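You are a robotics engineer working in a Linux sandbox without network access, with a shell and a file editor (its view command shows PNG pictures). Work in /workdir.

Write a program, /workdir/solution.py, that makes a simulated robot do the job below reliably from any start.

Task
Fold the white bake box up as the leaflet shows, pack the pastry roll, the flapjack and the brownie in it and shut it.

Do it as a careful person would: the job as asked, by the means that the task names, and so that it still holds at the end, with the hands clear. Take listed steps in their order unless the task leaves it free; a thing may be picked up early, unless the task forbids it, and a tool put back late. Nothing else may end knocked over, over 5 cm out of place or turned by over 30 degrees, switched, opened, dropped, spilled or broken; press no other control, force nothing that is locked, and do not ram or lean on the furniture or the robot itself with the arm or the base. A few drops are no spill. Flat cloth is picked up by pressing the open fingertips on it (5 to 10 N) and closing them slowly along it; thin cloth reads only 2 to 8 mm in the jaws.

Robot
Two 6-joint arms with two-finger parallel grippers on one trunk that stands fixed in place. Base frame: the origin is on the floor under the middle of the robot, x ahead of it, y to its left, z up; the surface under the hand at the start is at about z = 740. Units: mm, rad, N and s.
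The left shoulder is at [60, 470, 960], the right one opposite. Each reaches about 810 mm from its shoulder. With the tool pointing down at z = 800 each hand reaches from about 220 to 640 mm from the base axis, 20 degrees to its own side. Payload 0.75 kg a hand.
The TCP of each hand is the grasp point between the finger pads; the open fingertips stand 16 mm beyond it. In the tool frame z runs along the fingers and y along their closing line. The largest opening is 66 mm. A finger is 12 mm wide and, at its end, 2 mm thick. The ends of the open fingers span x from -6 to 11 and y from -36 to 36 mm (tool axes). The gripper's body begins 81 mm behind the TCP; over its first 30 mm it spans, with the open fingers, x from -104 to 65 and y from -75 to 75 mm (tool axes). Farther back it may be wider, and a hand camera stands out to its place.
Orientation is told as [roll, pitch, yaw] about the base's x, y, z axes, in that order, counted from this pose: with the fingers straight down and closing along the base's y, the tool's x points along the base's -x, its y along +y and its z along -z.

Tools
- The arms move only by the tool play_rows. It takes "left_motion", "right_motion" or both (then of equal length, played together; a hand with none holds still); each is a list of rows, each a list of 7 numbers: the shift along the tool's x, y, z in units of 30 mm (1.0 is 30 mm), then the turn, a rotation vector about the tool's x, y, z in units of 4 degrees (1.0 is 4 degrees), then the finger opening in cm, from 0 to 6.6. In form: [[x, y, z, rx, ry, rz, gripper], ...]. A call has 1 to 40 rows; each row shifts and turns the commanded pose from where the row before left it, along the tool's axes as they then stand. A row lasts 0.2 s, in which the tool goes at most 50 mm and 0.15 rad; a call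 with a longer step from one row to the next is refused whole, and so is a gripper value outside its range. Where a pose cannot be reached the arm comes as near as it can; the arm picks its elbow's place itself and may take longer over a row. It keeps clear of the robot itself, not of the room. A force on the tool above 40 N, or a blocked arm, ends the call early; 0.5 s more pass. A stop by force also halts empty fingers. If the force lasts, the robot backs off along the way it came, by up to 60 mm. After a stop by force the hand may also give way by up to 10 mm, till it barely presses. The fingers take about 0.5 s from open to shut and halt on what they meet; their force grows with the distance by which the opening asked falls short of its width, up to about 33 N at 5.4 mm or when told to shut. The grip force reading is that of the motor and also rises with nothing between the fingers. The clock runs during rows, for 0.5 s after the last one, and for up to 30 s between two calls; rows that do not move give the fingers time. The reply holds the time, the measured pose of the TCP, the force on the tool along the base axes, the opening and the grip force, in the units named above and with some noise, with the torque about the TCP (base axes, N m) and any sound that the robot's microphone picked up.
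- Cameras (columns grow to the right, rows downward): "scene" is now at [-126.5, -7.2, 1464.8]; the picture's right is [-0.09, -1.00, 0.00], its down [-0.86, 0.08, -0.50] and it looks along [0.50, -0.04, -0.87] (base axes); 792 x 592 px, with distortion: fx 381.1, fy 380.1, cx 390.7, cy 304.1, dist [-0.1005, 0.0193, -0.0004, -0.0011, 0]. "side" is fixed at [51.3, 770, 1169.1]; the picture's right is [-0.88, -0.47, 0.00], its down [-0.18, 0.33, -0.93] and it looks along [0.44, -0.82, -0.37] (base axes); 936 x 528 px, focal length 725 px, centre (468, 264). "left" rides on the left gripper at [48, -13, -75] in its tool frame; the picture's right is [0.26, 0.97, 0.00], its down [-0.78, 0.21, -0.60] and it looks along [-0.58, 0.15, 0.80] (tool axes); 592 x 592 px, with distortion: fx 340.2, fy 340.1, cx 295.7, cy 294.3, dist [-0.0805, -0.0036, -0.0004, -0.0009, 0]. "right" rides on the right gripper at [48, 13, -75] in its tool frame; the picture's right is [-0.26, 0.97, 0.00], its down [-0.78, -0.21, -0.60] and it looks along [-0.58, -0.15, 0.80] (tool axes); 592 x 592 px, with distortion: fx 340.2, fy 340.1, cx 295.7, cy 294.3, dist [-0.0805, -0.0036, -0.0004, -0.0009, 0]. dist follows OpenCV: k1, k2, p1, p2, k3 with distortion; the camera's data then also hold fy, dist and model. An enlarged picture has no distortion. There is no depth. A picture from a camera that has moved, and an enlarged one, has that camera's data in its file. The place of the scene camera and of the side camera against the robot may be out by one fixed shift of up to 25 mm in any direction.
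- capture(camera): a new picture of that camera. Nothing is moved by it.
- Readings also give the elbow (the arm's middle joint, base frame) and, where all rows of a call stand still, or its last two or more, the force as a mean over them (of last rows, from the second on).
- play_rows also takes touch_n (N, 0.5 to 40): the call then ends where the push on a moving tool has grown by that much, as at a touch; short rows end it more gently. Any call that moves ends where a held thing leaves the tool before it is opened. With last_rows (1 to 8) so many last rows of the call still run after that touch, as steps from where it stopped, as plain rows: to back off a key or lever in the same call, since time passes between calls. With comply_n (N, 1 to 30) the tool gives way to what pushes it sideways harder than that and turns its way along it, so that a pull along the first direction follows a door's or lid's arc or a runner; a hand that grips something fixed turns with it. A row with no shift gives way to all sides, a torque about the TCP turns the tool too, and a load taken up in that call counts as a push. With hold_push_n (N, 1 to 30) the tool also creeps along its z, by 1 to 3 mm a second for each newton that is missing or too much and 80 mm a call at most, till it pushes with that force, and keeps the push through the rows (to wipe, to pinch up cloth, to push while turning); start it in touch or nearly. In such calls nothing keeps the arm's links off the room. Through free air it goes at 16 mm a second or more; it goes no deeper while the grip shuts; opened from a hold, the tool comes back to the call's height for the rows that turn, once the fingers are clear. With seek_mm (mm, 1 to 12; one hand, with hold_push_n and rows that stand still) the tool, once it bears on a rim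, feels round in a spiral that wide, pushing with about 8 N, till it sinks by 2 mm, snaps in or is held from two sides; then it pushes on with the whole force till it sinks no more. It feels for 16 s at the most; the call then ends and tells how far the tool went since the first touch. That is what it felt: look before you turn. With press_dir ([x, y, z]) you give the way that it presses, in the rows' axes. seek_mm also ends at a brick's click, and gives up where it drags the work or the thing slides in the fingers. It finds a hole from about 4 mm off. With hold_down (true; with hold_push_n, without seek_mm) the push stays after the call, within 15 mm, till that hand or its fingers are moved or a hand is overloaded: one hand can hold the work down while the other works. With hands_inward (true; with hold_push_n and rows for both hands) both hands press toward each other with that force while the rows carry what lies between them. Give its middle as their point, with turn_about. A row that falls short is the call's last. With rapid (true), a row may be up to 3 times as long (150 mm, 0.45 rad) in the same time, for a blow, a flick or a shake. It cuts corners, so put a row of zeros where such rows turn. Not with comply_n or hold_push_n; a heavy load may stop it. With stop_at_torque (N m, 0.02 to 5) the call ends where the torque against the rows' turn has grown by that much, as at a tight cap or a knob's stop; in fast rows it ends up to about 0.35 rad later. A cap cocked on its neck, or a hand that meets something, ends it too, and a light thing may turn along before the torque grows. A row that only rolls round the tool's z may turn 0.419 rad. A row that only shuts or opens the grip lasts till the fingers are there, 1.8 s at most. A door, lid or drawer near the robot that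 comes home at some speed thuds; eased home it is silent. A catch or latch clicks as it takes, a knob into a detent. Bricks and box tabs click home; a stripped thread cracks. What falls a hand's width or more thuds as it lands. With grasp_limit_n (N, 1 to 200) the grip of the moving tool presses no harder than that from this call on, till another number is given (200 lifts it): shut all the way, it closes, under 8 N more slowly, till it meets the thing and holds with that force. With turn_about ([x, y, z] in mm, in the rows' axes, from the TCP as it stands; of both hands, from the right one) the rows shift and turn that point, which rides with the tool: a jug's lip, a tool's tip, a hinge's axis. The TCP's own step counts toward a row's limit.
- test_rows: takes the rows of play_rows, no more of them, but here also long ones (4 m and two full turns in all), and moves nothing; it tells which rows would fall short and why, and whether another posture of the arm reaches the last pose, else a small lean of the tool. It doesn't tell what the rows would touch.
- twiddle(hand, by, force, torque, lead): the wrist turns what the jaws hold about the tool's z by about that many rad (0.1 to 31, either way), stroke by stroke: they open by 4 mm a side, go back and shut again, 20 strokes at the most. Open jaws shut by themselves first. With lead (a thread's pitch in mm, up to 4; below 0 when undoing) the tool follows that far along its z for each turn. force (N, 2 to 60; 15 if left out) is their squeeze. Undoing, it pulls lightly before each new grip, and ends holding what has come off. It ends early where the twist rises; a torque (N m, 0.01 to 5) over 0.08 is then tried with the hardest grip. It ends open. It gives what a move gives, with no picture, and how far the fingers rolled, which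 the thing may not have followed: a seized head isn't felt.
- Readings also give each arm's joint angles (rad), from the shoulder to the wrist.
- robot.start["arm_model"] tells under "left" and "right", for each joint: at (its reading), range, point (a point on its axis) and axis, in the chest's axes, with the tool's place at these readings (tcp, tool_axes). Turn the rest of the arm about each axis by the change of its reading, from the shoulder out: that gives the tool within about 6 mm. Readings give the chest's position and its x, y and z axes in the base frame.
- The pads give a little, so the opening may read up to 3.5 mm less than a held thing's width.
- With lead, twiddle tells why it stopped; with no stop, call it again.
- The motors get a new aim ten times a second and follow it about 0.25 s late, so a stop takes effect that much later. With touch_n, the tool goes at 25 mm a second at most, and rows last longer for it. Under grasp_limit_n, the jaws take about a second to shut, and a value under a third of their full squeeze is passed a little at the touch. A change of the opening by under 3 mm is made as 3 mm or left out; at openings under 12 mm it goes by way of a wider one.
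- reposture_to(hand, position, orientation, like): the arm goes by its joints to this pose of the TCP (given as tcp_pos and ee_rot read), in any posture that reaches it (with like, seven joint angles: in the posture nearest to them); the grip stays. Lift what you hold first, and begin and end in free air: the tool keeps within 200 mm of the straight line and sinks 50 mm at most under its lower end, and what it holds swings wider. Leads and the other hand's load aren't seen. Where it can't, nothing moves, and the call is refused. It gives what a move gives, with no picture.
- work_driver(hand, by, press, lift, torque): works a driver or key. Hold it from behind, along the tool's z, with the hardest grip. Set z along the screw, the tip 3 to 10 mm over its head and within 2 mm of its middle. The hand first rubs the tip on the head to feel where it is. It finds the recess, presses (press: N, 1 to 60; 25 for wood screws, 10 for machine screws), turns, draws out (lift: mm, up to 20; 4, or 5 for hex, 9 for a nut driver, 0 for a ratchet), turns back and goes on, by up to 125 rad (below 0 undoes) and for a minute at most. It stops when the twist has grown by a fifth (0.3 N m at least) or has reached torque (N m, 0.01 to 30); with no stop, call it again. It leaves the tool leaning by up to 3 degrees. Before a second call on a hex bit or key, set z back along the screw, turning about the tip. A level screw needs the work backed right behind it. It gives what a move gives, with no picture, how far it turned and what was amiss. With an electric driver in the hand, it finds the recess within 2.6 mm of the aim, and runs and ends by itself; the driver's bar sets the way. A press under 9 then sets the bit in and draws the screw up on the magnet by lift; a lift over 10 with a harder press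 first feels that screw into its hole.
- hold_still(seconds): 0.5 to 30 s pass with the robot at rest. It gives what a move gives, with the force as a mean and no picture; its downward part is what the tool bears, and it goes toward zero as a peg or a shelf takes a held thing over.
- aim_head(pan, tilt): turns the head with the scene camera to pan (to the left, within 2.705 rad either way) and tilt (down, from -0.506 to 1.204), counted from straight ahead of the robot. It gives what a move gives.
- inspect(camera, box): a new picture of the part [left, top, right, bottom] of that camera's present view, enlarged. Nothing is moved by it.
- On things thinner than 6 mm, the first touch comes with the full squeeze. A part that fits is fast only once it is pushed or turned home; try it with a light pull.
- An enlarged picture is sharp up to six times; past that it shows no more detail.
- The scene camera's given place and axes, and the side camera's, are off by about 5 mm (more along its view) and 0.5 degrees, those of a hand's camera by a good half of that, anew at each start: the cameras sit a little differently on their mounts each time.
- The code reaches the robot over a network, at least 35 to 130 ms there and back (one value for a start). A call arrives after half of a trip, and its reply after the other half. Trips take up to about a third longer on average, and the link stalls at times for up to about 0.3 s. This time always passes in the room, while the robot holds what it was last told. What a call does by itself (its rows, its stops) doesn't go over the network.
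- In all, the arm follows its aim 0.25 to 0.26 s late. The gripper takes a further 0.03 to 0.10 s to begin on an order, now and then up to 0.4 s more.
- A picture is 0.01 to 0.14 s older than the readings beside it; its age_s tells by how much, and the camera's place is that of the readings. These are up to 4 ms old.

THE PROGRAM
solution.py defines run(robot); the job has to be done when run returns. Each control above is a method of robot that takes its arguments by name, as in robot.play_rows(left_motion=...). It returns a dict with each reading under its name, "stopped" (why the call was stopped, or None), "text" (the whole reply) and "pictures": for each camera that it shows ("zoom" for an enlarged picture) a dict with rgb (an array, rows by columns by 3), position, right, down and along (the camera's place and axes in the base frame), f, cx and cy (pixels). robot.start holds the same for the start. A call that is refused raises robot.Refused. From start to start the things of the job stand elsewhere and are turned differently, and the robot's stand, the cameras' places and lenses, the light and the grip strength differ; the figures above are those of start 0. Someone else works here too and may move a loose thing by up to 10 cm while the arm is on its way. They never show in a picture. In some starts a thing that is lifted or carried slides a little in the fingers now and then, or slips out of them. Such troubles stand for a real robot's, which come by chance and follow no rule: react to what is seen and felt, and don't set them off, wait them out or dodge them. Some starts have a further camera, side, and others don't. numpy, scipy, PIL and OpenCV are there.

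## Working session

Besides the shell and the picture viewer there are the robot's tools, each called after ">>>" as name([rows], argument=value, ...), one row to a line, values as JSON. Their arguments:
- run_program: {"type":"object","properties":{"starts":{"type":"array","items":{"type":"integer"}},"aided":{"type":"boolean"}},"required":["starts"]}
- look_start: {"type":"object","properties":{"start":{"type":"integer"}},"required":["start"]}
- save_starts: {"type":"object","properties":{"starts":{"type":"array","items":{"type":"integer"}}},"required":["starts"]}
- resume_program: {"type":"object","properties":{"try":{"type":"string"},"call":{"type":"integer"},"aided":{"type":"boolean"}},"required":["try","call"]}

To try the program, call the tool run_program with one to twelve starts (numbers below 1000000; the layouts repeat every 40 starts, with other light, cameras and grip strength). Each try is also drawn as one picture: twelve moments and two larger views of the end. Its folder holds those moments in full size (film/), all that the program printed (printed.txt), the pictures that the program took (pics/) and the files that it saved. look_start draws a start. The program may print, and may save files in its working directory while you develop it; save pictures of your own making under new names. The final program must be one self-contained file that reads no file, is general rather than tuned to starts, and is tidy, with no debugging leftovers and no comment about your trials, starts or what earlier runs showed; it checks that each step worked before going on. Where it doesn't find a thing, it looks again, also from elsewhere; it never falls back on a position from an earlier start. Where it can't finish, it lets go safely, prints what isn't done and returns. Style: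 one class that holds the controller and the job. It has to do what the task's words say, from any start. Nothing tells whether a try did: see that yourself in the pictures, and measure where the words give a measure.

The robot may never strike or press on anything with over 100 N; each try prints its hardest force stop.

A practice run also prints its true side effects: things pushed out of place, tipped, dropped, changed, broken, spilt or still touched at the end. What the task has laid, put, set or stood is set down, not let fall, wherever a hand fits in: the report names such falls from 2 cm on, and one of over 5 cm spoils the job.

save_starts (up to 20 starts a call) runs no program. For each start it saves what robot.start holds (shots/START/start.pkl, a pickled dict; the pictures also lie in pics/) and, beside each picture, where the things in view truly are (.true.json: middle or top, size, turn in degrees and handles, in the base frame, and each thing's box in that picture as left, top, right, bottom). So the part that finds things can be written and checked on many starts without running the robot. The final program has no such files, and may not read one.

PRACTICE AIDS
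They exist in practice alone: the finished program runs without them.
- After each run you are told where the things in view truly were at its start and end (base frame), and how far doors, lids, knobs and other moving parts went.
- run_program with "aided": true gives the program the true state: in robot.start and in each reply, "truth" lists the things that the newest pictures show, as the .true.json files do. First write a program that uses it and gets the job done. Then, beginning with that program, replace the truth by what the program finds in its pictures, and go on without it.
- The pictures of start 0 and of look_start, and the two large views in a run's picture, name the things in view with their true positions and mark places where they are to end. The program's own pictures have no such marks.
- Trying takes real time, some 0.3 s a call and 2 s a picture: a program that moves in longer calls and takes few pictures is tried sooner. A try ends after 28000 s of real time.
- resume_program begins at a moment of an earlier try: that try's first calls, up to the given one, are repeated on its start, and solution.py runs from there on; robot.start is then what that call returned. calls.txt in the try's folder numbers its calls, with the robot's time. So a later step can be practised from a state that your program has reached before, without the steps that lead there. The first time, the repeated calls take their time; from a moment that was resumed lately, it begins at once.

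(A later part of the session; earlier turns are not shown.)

>>> run_program(starts=[0,3,4,25,39,2,23,34], aided=true)

```text
start 0: the program ran to its end; ended at 637 s after 278 calls; force stops 0; side effects: none; picture: runs/067_start0/film.png
truly, at the start (base frame, mm): white bake box middle [388.0, -37.0, 741.0], turned -176.0 degrees; pastry roll middle [545.0, 222.0, 758.0], turned -106.0 degrees; white bake box inside top [389.0, -39.0, 743.0], turned -176.0 degrees; flapjack middle [474.0, 248.0, 755.0], turned -115.0 degrees; brownie middle [401.0, 275.0, 756.0], turned -102.0 degrees; white bake box right side middle [272.0, -46.0, 741.0], turned to 0.0 degrees (shut 90.0, open 0.0); white bake box back wall middle [396.0, -136.0, 741.0], turned to -0.0 degrees (shut 90.0, open 0.0); white bake box front wall middle [381.0, 63.0, 741.0], turned to -0.0 degrees (shut 90.0, open 0.0); white bake box right back ear middle [279.0, -145.0, 741.0], turned to 0.0 degrees (shut 90.0, open 0.0); orange t-shirt middle [534.0, 554.0, 775.0], its own corners (two of the hem, then the upper outer ends) [[593.0, 579.0, 741.0], [543.0, 531.0, 741.0], [428.0, 565.0, 741.0], [509.0, 593.0, 741.0]], the middle of its top edge [518.0, 575.0, 817.0], 17% lying open; baking sheet middle [474.0, 248.0, 744.0], turned -110.0 degrees; white bake box right front ear middle [264.0, 54.0, 741.0], turned to -0.0 degrees (shut 90.0, open 0.0); white bake box wall top middle [379.0, 91.0, 741.0], turned to -0.0 degrees (shut 90.0, open 0.0); white bake box left side middle [505.0, -28.0, 741.0], turned to 0.0 degrees (shut 90.0, open 0.0); white bake box inner wall middle [377.0, 120.0, 741.0], turned to -0.0 degrees (shut 90.0, open 0.0); white bake box left back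 ear middle [513.0, -127.0, 741.0], turned to 0.0 degrees (shut 90.0, open 0.0)
truly, at the end (base frame, mm): white bake box middle [544.0, -185.0, 741.0], turned -176.0 degrees; pastry roll middle [545.0, 222.0, 758.0], turned -106.0 degrees; white bake box inside top [544.0, -186.0, 743.0], turned -176.0 degrees; flapjack middle [474.0, 248.0, 755.0], turned -115.0 degrees; brownie middle [401.0, 275.0, 756.0], turned -102.0 degrees; orange t-shirt middle [534.0, 554.0, 775.0], its own corners (two of the hem, then the upper outer ends) [[593.0, 579.0, 741.0], [543.0, 531.0, 741.0], [428.0, 565.0, 741.0], [509.0, 593.0, 741.0]], the middle of its top edge [518.0, 575.0, 817.0], 17% lying open; white bake box right lid wing middle [451.0, -389.0, 742.0], turned to 0.3 degrees (shut 90.0, open 0.0); white bake box lid flap middle [563.0, -468.0, 742.0], turned to 0.0 degrees (shut 90.0, open 0.0); lens cloth middle [487.0, -776.0, 756.0], its own corners [[459.0, -701.0, 741.0], [468.0, -782.0, 741.0], [552.0, -892.0, 741.0], [429.0, -802.0, 741.0]], 24% lying open; white bake box right back ear middle [456.0, -290.0, 767.0], turned to -0.3 degrees (shut 90.0, open 0.0); baking sheet middle [474.0, 248.0, 744.0], turned -110.0 degrees; white bake box lid middle [557.0, -378.0, 742.0], turned to -0.1 degrees (shut 90.0, open 0.0); white bake box back wall middle [550.0, -284.0, 742.0], turned to 0.1 degrees (shut 90.0, open 0.0); white bake box right side middle [450.0, -191.0, 767.0], turned to 84.4 degrees (shut 90.0, open 0.0)
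truly, parts that move: white bake box right side turns from 90 (shut) to 0 (open) degrees: 0 at the start, 0 to 141.4 on the way, 84.4 at the end; white bake box back wall turns from 90 (shut) to 0 (open) degrees: -0 at the start, -0 to 0.1 on the way, 0.1 at the end; white bake box front wall turns from 90 (shut) to 0 (open) degrees: -0 at the start, -0 to 0.4 on the way, 0.4 at the end; white bake box right back ear turns from 90 (shut) to 0 (open) degrees: 0 at the start, -14.1 to 1.1 on the way, -0.3 at the end; white bake box right front ear turns from 90 (shut) to 0 (open) degrees: -0 at the start, -14.1 to 0.8 on the way, -0.3 at the end; white bake box wall top turns from 90 (shut) to 0 (open) degrees: -0 at the start, -0.1 to -0 on the way, -0.1 at the end; white bake box left side turns from 90 (shut) to 0 (open) degrees: 0 at the start, 0 to 0.5 on the way, 0.4 at the end; white bake box inner wall turns from 90 (shut) to 0 (open) degrees: -0 at the start, -0 to -0 on the way, -0 at the end
[271] stopped, as 12 tries did not do it; not done: fold up the nearer side, turn the box square, measure both arms, fold up the other side, fold in the right ears, fold in the left ears, raise the front wall, lock the front wall
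ended at step 3 call 278 time 637.0

start 3: the program ran to its end; ended at 615 s after 264 calls; force stops 1, the hardest at 40 N; side effects: none; picture: runs/067_start3/film.png
truly, at the start (base frame, mm): white bake box middle [444.0, -196.0, 741.0], turned 24.0 degrees; pastry roll middle [509.0, 335.0, 758.0], turned -6.0 degrees; white bake box inside top [443.0, -194.0, 743.0], turned 24.0 degrees; flapjack middle [496.0, 262.0, 755.0], turned -15.0 degrees; brownie middle [483.0, 185.0, 756.0], turned -2.0 degrees; white bake box left lid wing middle [267.0, -58.0, 741.0], turned to 0.0 degrees (shut 90.0, open 0.0); white bake box left back ear middle [297.0, -152.0, 741.0], turned to 0.0 degrees (shut 90.0, open 0.0); baking sheet middle [496.0, 262.0, 744.0], turned -10.0 degrees; white bake box lid middle [366.0, -18.0, 741.0], turned to 0.0 degrees (shut 90.0, open 0.0); white bake box lid flap middle [330.0, 64.0, 741.0], turned to 0.0 degrees (shut 90.0, open 0.0); white bake box back wall middle [404.0, -105.0, 741.0], turned to -0.0 degrees (shut 90.0, open 0.0); white bake box left side middle [336.0, -243.0, 741.0], turned to 0.0 degrees (shut 90.0, open 0.0); white bake box right lid wing middle [462.0, 27.0, 741.0], turned to 0.0 degrees (shut 90.0, open 0.0); white bake box right back ear middle [511.0, -58.0, 741.0], turned to 0.0 degrees (shut 90.0, open 0.0); white bake box left front ear middle [377.0, -335.0, 741.0], turned to -0.0 degrees (shut 90.0, open 0.0); white bake box right side middle [551.0, -149.0, 741.0], turned to 0.0 degrees (shut 90.0, open 0.0)
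truly, at the end (base frame, mm): white bake box middle [543.0, -166.0, 741.0], turned 21.0 degrees; pastry roll middle [510.0, 345.0, 758.0], turned -4.0 degrees; white bake box inside top [542.0, -164.0, 743.0], turned 21.0 degrees; flapjack middle [499.0, 271.0, 755.0], turned -13.0 degrees; brownie middle [488.0, 194.0, 756.0], turned 0.0 degrees; orange t-shirt middle [584.0, 554.0, 775.0], its own corners (two of the hem, then the upper outer ends) [[643.0, 579.0, 741.0], [593.0, 531.0, 741.0], [478.0, 565.0, 741.0], [559.0, 593.0, 741.0]], the middle of its top edge [568.0, 575.0, 817.0], 17% lying open; baking sheet middle [500.0, 271.0, 744.0], turned -8.0 degrees; lens cloth middle [537.0, -776.0, 756.0], its own corners [[509.0, -701.0, 741.0], [518.0, -782.0, 741.0], [602.0, -892.0, 741.0], [479.0, -802.0, 741.0]], 24% lying open; white bake box left front ear middle [491.0, -293.0, 767.0], turned to -0.7 degrees (shut 90.0, open 0.0); white bake box left side middle [455.0, -200.0, 767.0], turned to 83.9 degrees (shut 90.0, open 0.0); white bake box inner wall middle [599.0, -312.0, 742.0], turned to -0.1 degrees (shut 90.0, open 0.0)
truly, parts that move: white bake box left lid wing turns from 90 (shut) to 0 (open) degrees: 0 at the start, 0 to 0.5 on the way, 0.5 at the end; white bake box left back ear turns from 90 (shut) to 0 (open) degrees: 0 at the start, -12.9 to 0.5 on the way, -0.7 at the end; white bake box lid turns from 90 (shut) to 0 (open) degrees: 0 at the start, -0.3 to 0 on the way, -0.3 at the end; white bake box lid flap turns from 90 (shut) to 0 (open) degrees: 0 at the start, 0 to 0 on the way, 0 at the end; white bake box back wall turns from 90 (shut) to 0 (open) degrees: -0 at the start, -0 to 0.3 on the way, 0.3 at the end; white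 bake box left side turns from 90 (shut) to 0 (open) degrees: 0 at the start, 0 to 140.8 on the way, 83.9 at the end; white bake box right lid wing turns from 90 (shut) to 0 (open) degrees: 0 at the start, 0 to 0 on the way, 0 at the end; white bake box right back ear turns from 90 (shut) to 0 (open) degrees: 0 at the start, 0 to 0.7 on the way, 0.4 at the end
[194] trying again, as stopped in row 6 (right hand): the force on the tool passed its limit at 40 N (the readings are from after the stop); the commanded pose is now the measured one
[231] trying again, as the right hand cannot reach [ 460. -196.  749.]
[250] trying again, as the right hand cannot reach [ 464. -194.  751.]
[260] stopped, as 12 tries did not do it; not done: fold up the nearer side, turn the box square, measure both arms, fold up the other side, fold in the right ears, fold in the left ears, raise the front wall, lock the front wall
ended at step 3 call 264 time 614.7

start 4: the program ran to its end; ended at 621 s after 270 calls; force stops 0; side effects: none; picture: runs/067_start4/film.png
truly, at the start (base frame, mm): white bake box middle [480.0, -137.0, 741.0], turned -173.0 degrees; pastry roll middle [571.0, 193.0, 758.0], turned -68.0 degrees; white bake box inside top [480.0, -139.0, 743.0], turned -173.0 degrees; flapjack middle [500.0, 169.0, 755.0], turned -77.0 degrees; brownie middle [426.0, 145.0, 756.0], turned -64.0 degrees; white bake box right side middle [364.0, -151.0, 741.0], turned to 0.0 degrees (shut 90.0, open 0.0); white bake box right back ear middle [376.0, -250.0, 741.0], turned to 0.0 degrees (shut 90.0, open 0.0); white bake box back wall middle [492.0, -236.0, 741.0], turned to -0.0 degrees (shut 90.0, open 0.0); white bake box right front ear middle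 [352.0, -52.0, 741.0], turned to -0.0 degrees (shut 90.0, open 0.0); white bake box right lid wing middle [398.0, -346.0, 741.0], turned to 0.0 degrees (shut 90.0, open 0.0); white bake box front wall middle [468.0, -38.0, 741.0], turned to -0.0 degrees (shut 90.0, open 0.0); white bake box wall top middle [465.0, -9.0, 741.0], turned to -0.0 degrees (shut 90.0, open 0.0); white bake box lid middle [503.0, -330.0, 741.0], turned to 0.0 degrees (shut 90.0, open 0.0); white bake box inner wall middle [462.0, 19.0, 741.0], turned to -0.0 degrees (shut 90.0, open 0.0); baking sheet middle [500.0, 169.0, 744.0], turned -72.0 degrees; white bake box left side middle [597.0, -123.0, 741.0], turned to 0.0 degrees (shut 90.0, open 0.0)
truly, at the end (base frame, mm): white bake box middle [542.0, -183.0, 741.0], turned -176.0 degrees; pastry roll middle [571.0, 193.0, 758.0], turned -68.0 degrees; white bake box inside top [543.0, -185.0, 743.0], turned -176.0 degrees; flapjack middle [500.0, 169.0, 755.0], turned -77.0 degrees; brownie middle [426.0, 145.0, 756.0], turned -64.0 degrees; white bake box right lid wing middle [450.0, -387.0, 742.0], turned to 0.4 degrees (shut 90.0, open 0.0); orange t-shirt middle [584.0, 454.0, 775.0], its own corners (two of the hem, then the upper outer ends) [[644.0, 478.0, 741.0], [593.0, 431.0, 741.0], [478.0, 465.0, 741.0], [560.0, 493.0, 741.0]], the middle of its top edge [568.0, 475.0, 817.0], 17% lying open; white bake box lid flap middle [562.0, -466.0, 742.0], turned to 0.0 degrees (shut 90.0, open 0.0); white bake box right back ear middle [455.0, -288.0, 767.0], turned to 0.3 degrees (shut 90.0, open 0.0); white bake box lid middle [556.0, -377.0, 742.0], turned to -0.2 degrees (shut 90.0, open 0.0); white bake box back wall middle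 [549.0, -282.0, 742.0], turned to 0.2 degrees (shut 90.0, open 0.0); baking sheet middle [500.0, 169.0, 744.0], turned -72.0 degrees; white bake box right side middle [448.0, -189.0, 767.0], turned to 83.5 degrees (shut 90.0, open 0.0); lens cloth middle [537.0, -876.0, 756.0], its own corners [[509.0, -802.0, 741.0], [517.0, -883.0, 741.0], [601.0, -992.0, 741.0], [479.0, -902.0, 741.0]], 24% lying open
truly, parts that move: white bake box right side turns from 90 (shut) to 0 (open) degrees: 0 at the start, 0 to 140.1 on the way, 83.5 at the end; white bake box right back ear turns from 90 (shut) to 0 (open) degrees: 0 at the start, -9.4 to 0.3 on the way, 0.3 at the end; white bake box back wall turns from 90 (shut) to 0 (open) degrees: -0 at the start, -0 to 0.2 on the way, 0.2 at the end; white bake box right front ear turns from 90 (shut) to 0 (open) degrees: -0 at the start, -9.4 to 0.3 on the way, 0.3 at the end; white bake box right lid wing turns from 90 (shut) to 0 (open) degrees: 0 at the start, 0 to 0.4 on the way, 0.4 at the end; white bake box front wall turns from 90 (shut) to 0 (open) degrees: -0 at the start, -0 to 0.7 on the way, 0.7 at the end; white bake box wall top turns from 90 (shut) to 0 (open) degrees: -0 at the start, -0.2 to -0 on the way, -0.2 at the end; white bake box lid turns from 90 (shut) to 0 (open) degrees: 0 at the start, -0.2 to 0 on the way, -0.2 at the end
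[256] trying again, as the right hand cannot reach [ 468. -191.  749.]
[266] stopped, as 12 tries did not do it; not done: fold up the nearer side, turn the box square, measure both arms, fold up the other side, fold in the right ears, fold in the left ears, raise the front wall, lock the front wall
ended at step 3 call 270 time 620.9

start 25: the program ran to its end; ended at 583 s after 256 calls; force stops 0; side effects: none; picture: runs/067_start25/film.png
truly, at the start (base frame, mm): white bake box middle [492.0, -261.0, 741.0], turned -153.0 degrees; pastry roll middle [656.0, 132.0, 758.0], turned -103.0 degrees; white bake box inside top [493.0, -262.0, 743.0], turned -153.0 degrees; flapjack middle [584.0, 154.0, 755.0], turned -112.0 degrees; brownie middle [509.0, 176.0, 756.0], turned -99.0 degrees; white bake box right front ear middle [342.0, -224.0, 741.0], turned to -0.0 degrees (shut 90.0, open 0.0); white bake box right side middle [387.0, -313.0, 741.0], turned to 0.0 degrees (shut 90.0, open 0.0); white bake box front wall middle [447.0, -171.0, 741.0], turned to -0.0 degrees (shut 90.0, open 0.0); white bake box wall top middle [434.0, -146.0, 741.0], turned to -0.0 degrees (shut 90.0, open 0.0); white bake box inner wall middle [421.0, -120.0, 741.0], turned to -0.0 degrees (shut 90.0, open 0.0); white bake box right back ear middle [432.0, -402.0, 741.0], turned to 0.0 degrees (shut 90.0, open 0.0); white bake box back wall middle [537.0, -350.0, 741.0], turned to -0.0 degrees (shut 90.0, open 0.0); white bake box left front ear middle [552.0, -119.0, 741.0], turned to -0.0 degrees (shut 90.0, open 0.0); white bake box left side middle [597.0, -208.0, 741.0], turned to 0.0 degrees (shut 90.0, open 0.0); white bake box right lid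 wing middle [485.0, -485.0, 741.0], turned to 0.0 degrees (shut 90.0, open 0.0); white bake box left back ear middle [641.0, -297.0, 741.0], turned to 0.0 degrees (shut 90.0, open 0.0)
truly, at the end (base frame, mm): white bake box middle [549.0, -194.0, 741.0], turned -165.0 degrees; pastry roll middle [656.0, 132.0, 758.0], turned -103.0 degrees; white bake box inside top [549.0, -195.0, 743.0], turned -165.0 degrees; flapjack middle [584.0, 154.0, 755.0], turned -112.0 degrees; brownie middle [509.0, 176.0, 756.0], turned -99.0 degrees; white bake box right lid wing middle [498.0, -412.0, 742.0], turned to 0.4 degrees (shut 90.0, open 0.0); white bake box right back ear middle [482.0, -315.0, 767.0], turned to -4.1 degrees (shut 90.0, open 0.0); orange t-shirt middle [634.0, 454.0, 775.0], its own corners (two of the hem, then the upper outer ends) [[694.0, 478.0, 741.0], [643.0, 431.0, 741.0], [528.0, 465.0, 741.0], [610.0, 493.0, 741.0]], the middle of its top edge [618.0, 475.0, 817.0], 17% lying open; white bake box lid flap middle [623.0, -468.0, 742.0], turned to 0.0 degrees (shut 90.0, open 0.0); white bake box lid middle [600.0, -381.0, 742.0], turned to -0.1 degrees (shut 90.0, open 0.0); white bake box right side middle [458.0, -218.0, 767.0], turned to 84.5 degrees (shut 90.0, open 0.0); white bake box back wall middle [575.0, -290.0, 742.0], turned to 0.1 degrees (shut 90.0, open 0.0)
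truly, parts that move: white bake box right front ear turns from 90 (shut) to 0 (open) degrees: -0 at the start, -16.2 to 0.1 on the way, -4.2 at the end; white bake box right side turns from 90 (shut) to 0 (open) degrees: 0 at the start, 0 to 142.1 on the way, 84.5 at the end; white bake box front wall turns from 90 (shut) to 0 (open) degrees: -0 at the start, -0 to 0.4 on the way, 0.2 at the end; white bake box wall top turns from 90 (shut) to 0 (open) degrees: -0 at the start, -0.1 to -0 on the way, -0.1 at the end; white bake box inner wall turns from 90 (shut) to 0 (open) degrees: -0 at the start, -0 to -0 on the way, -0 at the end; white bake box right back ear turns from 90 (shut) to 0 (open) degrees: 0 at the start, -16.2 to 0.2 on the way, -4.1 at the end; white bake box back wall turns from 90 (shut) to 0 (open) degrees: -0 at the start, -0 to 0.1 on the way, 0.1 at the end; white bake box left front ear turns from 90 (shut) to 0 (open) degrees: -0 at the start, -0 to 0.3 on the way, 0.2 at the end
[224] trying again, as the right hand cannot reach [ 476. -218.  751.]
[242] trying again, as the right hand cannot reach [ 469. -218.  761.]
[252] stopped, as 12 tries did not do it; not done: fold up the nearer side, turn the box square, measure both arms, fold up the other side, fold in the right ears, fold in the left ears, raise the front wall, lock the front wall
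ended at step 3 call 256 time 582.5

start 39: the program ran to its end; ended at 535 s after 230 calls; force stops 0; side effects: none; picture: runs/067_start39/film.png
truly, at the start (base frame, mm): white bake box middle [423.0, -261.0, 741.0], turned 153.0 degrees; pastry roll middle [309.0, 189.0, 758.0], turned 11.0 degrees; white bake box inside top [422.0, -262.0, 743.0], turned 153.0 degrees; flapjack middle [318.0, 114.0, 755.0], turned 2.0 degrees; brownie middle [327.0, 37.0, 756.0], turned 15.0 degrees; baking sheet middle [318.0, 114.0, 744.0], turned 7.0 degrees; white bake box right front ear middle [365.0, -118.0, 741.0], turned to -0.0 degrees (shut 90.0, open 0.0); white bake box right side middle [318.0, -207.0, 741.0], turned to 0.0 degrees (shut 90.0, open 0.0); white bake box front wall middle [468.0, -172.0, 741.0], turned to -0.0 degrees (shut 90.0, open 0.0); white bake box right back ear middle [273.0, -295.0, 741.0], turned to 0.0 degrees (shut 90.0, open 0.0); white bake box wall top middle [482.0, -146.0, 741.0], turned to -0.0 degrees (shut 90.0, open 0.0); white bake box inner wall middle [495.0, -121.0, 741.0], turned to -0.0 degrees (shut 90.0, open 0.0); white bake box back wall middle [377.0, -349.0, 741.0], turned to -0.0 degrees (shut 90.0, open 0.0); white bake box right lid wing middle [237.0, -387.0, 741.0], turned to 0.0 degrees (shut 90.0, open 0.0); white bake box left front ear middle [572.0, -226.0, 741.0], turned to -0.0 degrees (shut 90.0, open 0.0); white bake box left side middle [527.0, -315.0, 741.0], turned to 0.0 degrees (shut 90.0, open 0.0)
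truly, at the end (base frame, mm): white bake box middle [534.0, -264.0, 741.0], turned 159.0 degrees; pastry roll middle [309.0, 189.0, 758.0], turned 11.0 degrees; white bake box inside top [533.0, -266.0, 743.0], turned 159.0 degrees; flapjack middle [318.0, 114.0, 755.0], turned 2.0 degrees; brownie middle [327.0, 37.0, 756.0], turned 15.0 degrees; white bake box lid flap middle [430.0, -529.0, 742.0], turned to 0.0 degrees (shut 90.0, open 0.0); white bake box right lid wing middle [363.0, -409.0, 742.0], turned to 0.4 degrees (shut 90.0, open 0.0); white bake box lid middle [463.0, -445.0, 742.0], turned to -0.1 degrees (shut 90.0, open 0.0); orange t-shirt middle [534.0, 404.0, 775.0], its own corners (two of the hem, then the upper outer ends) [[594.0, 428.0, 741.0], [543.0, 381.0, 741.0], [428.0, 415.0, 741.0], [510.0, 443.0, 741.0]], the middle of its top edge [518.0, 425.0, 817.0], 17% lying open; white bake box right back ear middle [410.0, -322.0, 767.0], turned to -0.6 degrees (shut 90.0, open 0.0); white bake box left lid wing middle [561.0, -486.0, 742.0], turned to 0.1 degrees (shut 90.0, open 0.0); white bake box back wall middle [497.0, -357.0, 742.0], turned to 0.1 degrees (shut 90.0, open 0.0); white bake box left back ear middle [607.0, -399.0, 742.0], turned to 0.2 degrees (shut 90.0, open 0.0); white bake box right side middle [446.0, -230.0, 767.0], turned to 84.6 degrees (shut 90.0, open 0.0); baking sheet middle [318.0, 114.0, 744.0], turned 7.0 degrees
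truly, parts that move: white bake box right front ear turns from 90 (shut) to 0 (open) degrees: -0 at the start, -11.7 to -0 on the way, -0.6 at the end; white bake box right side turns from 90 (shut) to 0 (open) degrees: 0 at the start, 0 to 141.8 on the way, 84.6 at the end; white bake box front wall turns from 90 (shut) to 0 (open) degrees: -0 at the start, -0 to 0.5 on the way, 0.2 at the end; white bake box right back ear turns from 90 (shut) to 0 (open) degrees: 0 at the start, -12 to 0.1 on the way, -0.6 at the end; white bake box wall top turns from 90 (shut) to 0 (open) degrees: -0 at the start, -0.2 to -0 on the way, -0.2 at the end; white bake box inner wall turns from 90 (shut) to 0 (open) degrees: -0 at the start, -0.1 to -0 on the way, -0.1 at the end; white bake box back wall turns from 90 (shut) to 0 (open) degrees: -0 at the start, -0 to 0.1 on the way, 0.1 at the end; white bake box right lid wing turns from 90 (shut) to 0 (open) degrees: 0 at the start, 0 to 0.4 on the way, 0.4 at the end
[223] stopped, as 12 tries did not do it; not done: fold up the nearer side, turn the box square, measure both arms, fold up the other side, fold in the right ears, fold in the left ears, raise the front wall, lock the front wall
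ended at step 3 call 230 time 534.6

start 2: the program ran to its end; ended at 570 s after 251 calls; force stops 0; side effects: none; picture: runs/067_start2/film.png
truly, at the start (base frame, mm): white bake box middle [417.0, -145.0, 741.0], turned -175.0 degrees; pastry roll middle [467.0, 250.0, 758.0], turned 52.0 degrees; white bake box inside top [417.0, -147.0, 743.0], turned -175.0 degrees; flapjack middle [523.0, 200.0, 755.0], turned 43.0 degrees; brownie middle [581.0, 147.0, 756.0], turned 56.0 degrees; white bake box right side middle [300.0, -155.0, 741.0], turned to 0.0 degrees (shut 90.0, open 0.0); white bake box right front ear middle [291.0, -56.0, 741.0], turned to -0.0 degrees (shut 90.0, open 0.0); white bake box right back ear middle [309.0, -254.0, 741.0], turned to 0.0 degrees (shut 90.0, open 0.0); white bake box front wall middle [408.0, -45.0, 741.0], turned to -0.0 degrees (shut 90.0, open 0.0); white bake box wall top middle [405.0, -17.0, 741.0], turned to -0.0 degrees (shut 90.0, open 0.0); white bake box back wall middle [426.0, -244.0, 741.0], turned to -0.0 degrees (shut 90.0, open 0.0); white bake box inner wall middle [403.0, 12.0, 741.0], turned to -0.0 degrees (shut 90.0, open 0.0); white bake box left side middle [533.0, -134.0, 741.0], turned to 0.0 degrees (shut 90.0, open 0.0); white bake box right lid wing middle [328.0, -351.0, 741.0], turned to 0.0 degrees (shut 90.0, open 0.0); white bake box left front ear middle [524.0, -35.0, 741.0], turned to -0.0 degrees (shut 90.0, open 0.0); white bake box lid middle [434.0, -338.0, 741.0], turned to 0.0 degrees (shut 90.0, open 0.0)
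truly, at the end (base frame, mm): white bake box middle [499.0, -173.0, 741.0], turned -179.0 degrees; pastry roll middle [467.0, 250.0, 758.0], turned 52.0 degrees; white bake box inside top [499.0, -175.0, 743.0], turned -179.0 degrees; flapjack middle [523.0, 200.0, 755.0], turned 43.0 degrees; brownie middle [581.0, 147.0, 756.0], turned 56.0 degrees; orange t-shirt middle [534.0, 504.0, 775.0], its own corners (two of the hem, then the upper outer ends) [[594.0, 528.0, 741.0], [543.0, 481.0, 741.0], [428.0, 515.0, 741.0], [510.0, 543.0, 741.0]], the middle of its top edge [518.0, 525.0, 817.0], 17% lying open; white bake box right lid wing middle [395.0, -372.0, 742.0], turned to 0.3 degrees (shut 90.0, open 0.0); white bake box lid flap middle [503.0, -457.0, 742.0], turned to -0.0 degrees (shut 90.0, open 0.0); white bake box lid middle [502.0, -367.0, 742.0], turned to 0.0 degrees (shut 90.0, open 0.0); white bake box right back ear middle [405.0, -274.0, 767.0], turned to -1.3 degrees (shut 90.0, open 0.0); lens cloth middle [487.0, -826.0, 756.0], its own corners [[459.0, -752.0, 741.0], [467.0, -833.0, 741.0], [551.0, -942.0, 741.0], [429.0, -852.0, 741.0]], 24% lying open; white bake box back wall middle [500.0, -273.0, 741.0], turned to 0.0 degrees (shut 90.0, open 0.0); baking sheet middle [523.0, 200.0, 744.0], turned 48.0 degrees; white bake box left lid wing middle [608.0, -369.0, 742.0], turned to 0.2 degrees (shut 90.0, open 0.0); white bake box right side middle [404.0, -174.0, 767.0], turned to 81.6 degrees (shut 90.0, open 0.0)
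truly, parts that move: white bake box right side turns from 90 (shut) to 0 (open) degrees: 0 at the start, 0 to 137.1 on the way, 81.6 at the end; white bake box right front ear turns from 90 (shut) to 0 (open) degrees: -0 at the start, -5.1 to -0 on the way, -1.3 at the end; white bake box right back ear turns from 90 (shut) to 0 (open) degrees: 0 at the start, -5.1 to 0.2 on the way, -1.3 at the end; white bake box front wall turns from 90 (shut) to 0 (open) degrees: -0 at the start, -0 to 0.4 on the way, 0.3 at the end; white bake box wall top turns from 90 (shut) to 0 (open) degrees: -0 at the start, -0.1 to -0 on the way, -0.1 at the end; white bake box back wall turns from 90 (shut) to 0 (open) degrees: -0 at the start, -0 to 0.1 on the way, 0 at the end; white bake box inner wall turns from 90 (shut) to 0 (open) degrees: -0 at the start, -0 to -0 on the way, -0 at the end; white bake box left side turns from 90 (shut) to 0 (open) degrees: 0 at the start, 0 to 0.6 on the way, 0.5 at the end
[244] stopped, as 12 tries did not do it; not done: fold up the nearer side, turn the box square, measure both arms, fold up the other side, fold in the right ears, fold in the left ears, raise the front wall, lock the front wall
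ended at step 3 call 251 time 570.1

start 23: the program ran to its end; ended at 548 s after 245 calls; force stops 0; side effects: none; picture: runs/067_start23/film.png
truly, at the start (base frame, mm): white bake box middle [437.0, -331.0, 741.0], turned 146.0 degrees; pastry roll middle [341.0, 65.0, 758.0], turned 132.0 degrees; white bake box inside top [436.0, -332.0, 743.0], turned 146.0 degrees; flapjack middle [400.0, 111.0, 755.0], turned 123.0 degrees; brownie middle [461.0, 159.0, 756.0], turned 136.0 degrees; baking sheet middle [400.0, 111.0, 744.0], turned 128.0 degrees; white bake box right side middle [339.0, -266.0, 741.0], turned to 0.0 degrees (shut 90.0, open 0.0); white bake box front wall middle [492.0, -248.0, 741.0], turned to -0.0 degrees (shut 90.0, open 0.0); white bake box right front ear middle [395.0, -183.0, 741.0], turned to -0.0 degrees (shut 90.0, open 0.0); white bake box back wall middle [381.0, -414.0, 741.0], turned to -0.0 degrees (shut 90.0, open 0.0); white bake box right back ear middle [284.0, -348.0, 741.0], turned to 0.0 degrees (shut 90.0, open 0.0); white bake box wall top middle [508.0, -224.0, 741.0], turned to -0.0 degrees (shut 90.0, open 0.0); white bake box inner wall middle [524.0, -201.0, 741.0], turned to -0.0 degrees (shut 90.0, open 0.0); white bake box left side middle [534.0, -396.0, 741.0], turned to 0.0 degrees (shut 90.0, open 0.0); white bake box left front ear middle [589.0, -313.0, 741.0], turned to -0.0 degrees (shut 90.0, open 0.0); white bake box left back ear middle [478.0, -479.0, 741.0], turned to 0.0 degrees (shut 90.0, open 0.0)
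truly, at the end (base frame, mm): white bake box middle [542.0, -272.0, 742.0], turned 149.0 degrees; pastry roll middle [341.0, 65.0, 758.0], turned 132.0 degrees; white bake box inside top [541.0, -273.0, 743.0], turned 149.0 degrees; flapjack middle [400.0, 111.0, 755.0], turned 123.0 degrees; brownie middle [461.0, 159.0, 756.0], turned 136.0 degrees; white bake box lid flap middle [397.0, -517.0, 741.0], turned to 0.0 degrees (shut 90.0, open 0.0); white bake box right lid wing middle [350.0, -388.0, 742.0], turned to 0.4 degrees (shut 90.0, open 0.0); white bake box lid middle [443.0, -439.0, 742.0], turned to -0.0 degrees (shut 90.0, open 0.0); white bake box left lid wing middle [533.0, -496.0, 742.0], turned to 0.1 degrees (shut 90.0, open 0.0); white bake box right back ear middle [410.0, -309.0, 767.0], turned to -1.2 degrees (shut 90.0, open 0.0); orange t-shirt middle [584.0, 404.0, 775.0], its own corners (two of the hem, then the upper outer ends) [[644.0, 428.0, 741.0], [593.0, 381.0, 741.0], [478.0, 415.0, 741.0], [560.0, 443.0, 741.0]], the middle of its top edge [568.0, 425.0, 817.0], 17% lying open; white bake box back wall middle [491.0, -358.0, 742.0], turned to 0.0 degrees (shut 90.0, open 0.0); white bake box left back ear middle [592.0, -417.0, 742.0], turned to 0.3 degrees (shut 90.0, open 0.0); white bake box right side middle [461.0, -224.0, 767.0], turned to 84.5 degrees (shut 90.0, open 0.0)
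truly, parts that move: white bake box right side turns from 90 (shut) to 0 (open) degrees: 0 at the start, 0 to 141.5 on the way, 84.5 at the end; white bake box front wall turns from 90 (shut) to 0 (open) degrees: -0 at the start, -0 to 0.4 on the way, 0.4 at the end; white bake box right front ear turns from 90 (shut) to 0 (open) degrees: -0 at the start, -11.2 to -0 on the way, -1.1 at the end; white bake box back wall turns from 90 (shut) to 0 (open) degrees: -0 at the start, -0 to 0.1 on the way, 0 at the end; white bake box right back ear turns from 90 (shut) to 0 (open) degrees: 0 at the start, -11.4 to 0.2 on the way, -1.2 at the end; white bake box wall top turns from 90 (shut) to 0 (open) degrees: -0 at the start, -0.2 to -0 on the way, -0.1 at the end; white bake box inner wall turns from 90 (shut) to 0 (open) degrees: -0 at the start, -0.1 to -0 on the way, -0.1 at the end; white bake box left side turns from 90 (shut) to 0 (open) degrees: 0 at the start, 0 to 0.6 on the way, 0.4 at the end
[238] stopped, as 12 tries did not do it; not done: fold up the nearer side, turn the box square, measure both arms, fold up the other side, fold in the right ears, fold in the left ears, raise the front wall, lock the front wall
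ended at step 3 call 245 time 547.8

start 34: the program ran to its end; ended at 549 s after 244 calls; force stops 0; side effects: bake box is still touched; bake box right side is still touched; picture: runs/067_start34/film.png
truly, at the start (base frame, mm): white bake box middle [436.0, -118.0, 741.0], turned -166.0 degrees; pastry roll middle [610.0, 177.0, 758.0], turned -86.0 degrees; white bake box inside top [436.0, -119.0, 743.0], turned -166.0 degrees; flapjack middle [535.0, 177.0, 755.0], turned -95.0 degrees; brownie middle [457.0, 177.0, 756.0], turned -82.0 degrees; white bake box right side middle [322.0, -145.0, 741.0], turned to 0.0 degrees (shut 90.0, open 0.0); white bake box right front ear middle [298.0, -48.0, 741.0], turned to -0.0 degrees (shut 90.0, open 0.0); white bake box front wall middle [412.0, -21.0, 741.0], turned to -0.0 degrees (shut 90.0, open 0.0); baking sheet middle [535.0, 177.0, 744.0], turned -90.0 degrees; white bake box right back ear middle [346.0, -242.0, 741.0], turned to 0.0 degrees (shut 90.0, open 0.0); white bake box wall top middle [405.0, 7.0, 741.0], turned to -0.0 degrees (shut 90.0, open 0.0); white bake box inner wall middle [398.0, 35.0, 741.0], turned to -0.0 degrees (shut 90.0, open 0.0); white bake box back wall middle [460.0, -214.0, 741.0], turned to -0.0 degrees (shut 90.0, open 0.0); white bake box left side middle [549.0, -90.0, 741.0], turned to 0.0 degrees (shut 90.0, open 0.0); white bake box left front ear middle [525.0, 8.0, 741.0], turned to -0.0 degrees (shut 90.0, open 0.0); white bake box right lid wing middle [380.0, -335.0, 741.0], turned to 0.0 degrees (shut 90.0, open 0.0)
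truly, at the end (base frame, mm): white bake box middle [532.0, -173.0, 741.0], turned -173.0 degrees; pastry roll middle [610.0, 177.0, 758.0], turned -86.0 degrees; white bake box inside top [532.0, -174.0, 743.0], turned -173.0 degrees; flapjack middle [535.0, 177.0, 755.0], turned -95.0 degrees; brownie middle [457.0, 177.0, 756.0], turned -82.0 degrees; white bake box right side middle [452.0, -182.0, 765.0], turned to 114.3 degrees (shut 90.0, open 0.0); white bake box right front ear middle [439.0, -83.0, 765.0], turned to -0.8 degrees (shut 90.0, open 0.0); white bake box right back ear middle [463.0, -281.0, 765.0], turned to -0.8 degrees (shut 90.0, open 0.0); white bake box front wall middle [520.0, -74.0, 742.0], turned to 0.2 degrees (shut 90.0, open 0.0); white bake box back wall middle [544.0, -272.0, 741.0], turned to 0.1 degrees (shut 90.0, open 0.0); white bake box wall top middle [517.0, -45.0, 742.0], turned to -0.1 degrees (shut 90.0, open 0.0); white bake box inner wall middle [513.0, -17.0, 742.0], turned to -0.1 degrees (shut 90.0, open 0.0); white bake box left side middle [648.0, -159.0, 742.0], turned to 0.7 degrees (shut 90.0, open 0.0); white bake box left front ear middle [636.0, -60.0, 742.0], turned to 0.2 degrees (shut 90.0, open 0.0); white bake box right lid wing middle [450.0, -381.0, 742.0], turned to 0.4 degrees (shut 90.0, open 0.0); white bake box left back ear middle [660.0, -257.0, 742.0], turned to 0.6 degrees (shut 90.0, open 0.0)
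truly, parts that move: white bake box right side turns from 90 (shut) to 0 (open) degrees: 0 at the start, 0 to 139.4 on the way, 114.3 at the end; white bake box right front ear turns from 90 (shut) to 0 (open) degrees: -0 at the start, -9.9 to -0 on the way, -0.8 at the end; white bake box front wall turns from 90 (shut) to 0 (open) degrees: -0 at the start, -0 to 0.6 on the way, 0.2 at the end; white bake box right back ear turns from 90 (shut) to 0 (open) degrees: 0 at the start, -9.9 to 0.2 on the way, -0.8 at the end; white bake box wall top turns from 90 (shut) to 0 (open) degrees: -0 at the start, -0.1 to -0 on the way, -0.1 at the end; white bake box inner wall turns from 90 (shut) to 0 (open) degrees: -0 at the start, -0.1 to -0 on the way, -0.1 at the end; white bake box back wall turns from 90 (shut) to 0 (open) degrees: -0 at the start, -0 to 0.1 on the way, 0.1 at the end; white bake box left side turns from 90 (shut) to 0 (open) degrees: 0 at the start, 0 to 0.7 on the way, 0.7 at the end
[238] trying again, as the right hand cannot reach [ 461. -176.  749.]
[241] stopped, as the right hand cannot reach [ 456. -176.  750.]; not done: fold up the nearer side, turn the box square, measure both arms, fold up the other side, fold in the right ears, fold in the left ears, raise the front wall, lock the front wall
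[244] the hands could not be drawn back: the right hand cannot reach [ 455. -176.  750.]
ended at step 3 call 244 time 549.2
```

```bash
cd /workdir; for s in 0 3 4 25 39 2 23 34; do echo "== $s"; ./lg 067_start$s | grep '= end\|TROUBLE\|heard\|<>' | sed 's/box [-0-9,]* err [-0-9,.]*//' | tail -n +4| cut -c1-150 | tail -5; done
```

```text
== 0
== 3
[194] TROUBLE stopped in row 6 (right hand): the force on the tool passed its limit at 40 N (the readings are from after the stop); the commanded pose
[231] TROUBLE the right hand cannot reach [ 460. -196. 749.]
[250] TROUBLE the right hand cannot reach [ 464. -194. 751.]
== 4
[256] TROUBLE the right hand cannot reach [ 468. -191. 749.]
== 25
[224] TROUBLE the right hand cannot reach [ 476. -218. 751.]
[242] TROUBLE the right hand cannot reach [ 469. -218. 761.]
== 39
== 2
== 23
== 34
[238] TROUBLE the right hand cannot reach [ 461. -176. 749.]
```

```bash
cd /workdir && ls && wc -l src/*.py && ./lg 067_start0 95 170 v | head -150
```

```text
build.sh
dev
geo.py
go.sh
gx.sh
lg
pics
rect.py
runs
shots
solution.py
src
start0
v
  573 src/p1.py
  476 src/p2.py
  576 src/p3.py
 1625 total
[95] ~swing<travel: | r -116,-0,80 lag 1,1,1 w66 g0
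[97] look RS r 1/1/1: RS12
[97] * try (crease)
[98] ~descend<land: | r -115,0,10 lag -1,0,-1 w66 g0
[102] ~land<pry: | r -115,-0,2 lag 2,1,-1 w66 g0
[103] ~pry: | r -112,0,2 lag 1,0,-1 w59 g10
[104] ~pry: RS23 | r -112,0,7 lag 1,-0,-1 w58 g7
[105] ~pry: RS41 | r -108,0,14 lag 1,1,-0 w56 g6
[106] ~pry: RS59 | r -104,0,19 lag 1,1,-0 w53 g7
[107] ~pry: RS73 | r -99,-0,22 lag -1,1,0 w49 g6
[109] STOP stopped in row 5 (right hand): the held thing left the tool; the commanded pose is now the measured one
[113] ~pry: RS41 | r -105,0,13 lag -1,-1,0 w46 g1
[114] ~squeeze<pry: | r -105,0,13 lag -2,1,3 w65 g0
[115] ~pry: RS40 | r -115,0,3 lag 3,-0,1 w66 g0
[116] ~rise<travel: | r -115,0,80 lag 2,1,1 w66 g0
[117] ~swing<travel: | r -117,0,80 lag 3,1,2 w66 g0
[119] look RS r .93/.93/.93: RS40
[119] * try (crease)
[120] ~descend<bend: | r -113,-0,13 lag 2,-2,-0 w55 g0
[121] ~bend: RS50 | r -95,-0,15 lag 4,0,2 w11 g15
[123] ~bend: RS82 | r -92,0,16 lag 8,2,7 w3 g20
[124] ~bend: RS138 RFE-2 RBE-2 | r -81,-0,11 lag 5,1,6 w3 g20
[126] ~bend: RS91 | r -92,0,16 lag 4,3,7 w2 g18
[127] ~squeeze<bend: RS84 | r -92,0,16 lag 4,3,7 w26 g0
[128] ~rise<travel: | r -92,0,80 lag 4,2,-0 w26 g0
[129] ~swing<travel: | r -116,0,80 lag 3,0,1 w66 g0
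[131] look RS r 1/1/1: RS84
[131] * try (crease)
[132] ~descend<land: | r -85,-0,28 lag -0,-2,1 w66 g0
[135] ~land<stroke: | r -85,-0,20 lag -1,-1,-0 w65 g0
[136] ~stroke: RS97 | r -78,-0,19 lag -3,-0,-1 w48 g0
[137] ~stroke: RS115 | r -71,-0,13 lag -2,0,-1 w32 g0
[138] ~stroke: RS127 | r -67,0,10 lag -3,1,-1 w22 g0
[139] ~stroke: RS139 | r -65,0,8 lag -4,1,0 w16 g8
[141] ~stroke: RS84 RFE-0 RBE-0 | r -83,0,27 lag 2,0,0 w65 g0
[142] ~rise<travel: | r -83,0,80 lag 1,2,-1 w65 g0
[144] ~swing<travel: | r -116,0,80 lag 1,2,1 w65 g0
[146] look RS r .98/.98/.98:
[146] * try (crease)
[147] ~descend<land: | r -84,-0,28 lag -1,-2,1 w65 g0
[151] ~land<stroke: | r -84,-0,20 lag 2,0,-0 w64 g0
[152] ~stroke: RS97 | r -78,0,19 lag -2,-0,-1 w49 g0
[153] ~stroke: RS115 | r -71,-0,13 lag -4,0,-1 w31 g0
[154] ~stroke: RS127 | r -67,0,10 lag -3,1,-1 w22 g0
[155] ~stroke: RS135 RFE-2 RBE-2 | r -64,0,8 lag -3,2,-0 w17 g0
[157] ~stroke: RS84 | r -83,0,28 lag 3,1,-0 w65 g0
[158] ~rise<travel: | r -83,0,80 lag 3,1,-2 w65 g0
[160] ~swing<travel: | r -116,-0,80 lag 3,3,1 w65 g0
[162] look RS r .96/.96/.96:
[162] * try (crease)
[163] ~descend<land: | r -85,-0,28 lag -2,-0,2 w65 g0
[167] ~land<stroke: | r -85,0,20 lag 0,0,-1 w64 g0
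[168] ~stroke: RS97 | r -78,0,19 lag -3,-1,-1 w48 g0
[169] ~stroke: RS114 | r -71,-0,13 lag -3,-0,-1 w32 g0
[170] ~stroke: RS129 | r -67,0,10 lag -3,-0,-1 w21 g0
```

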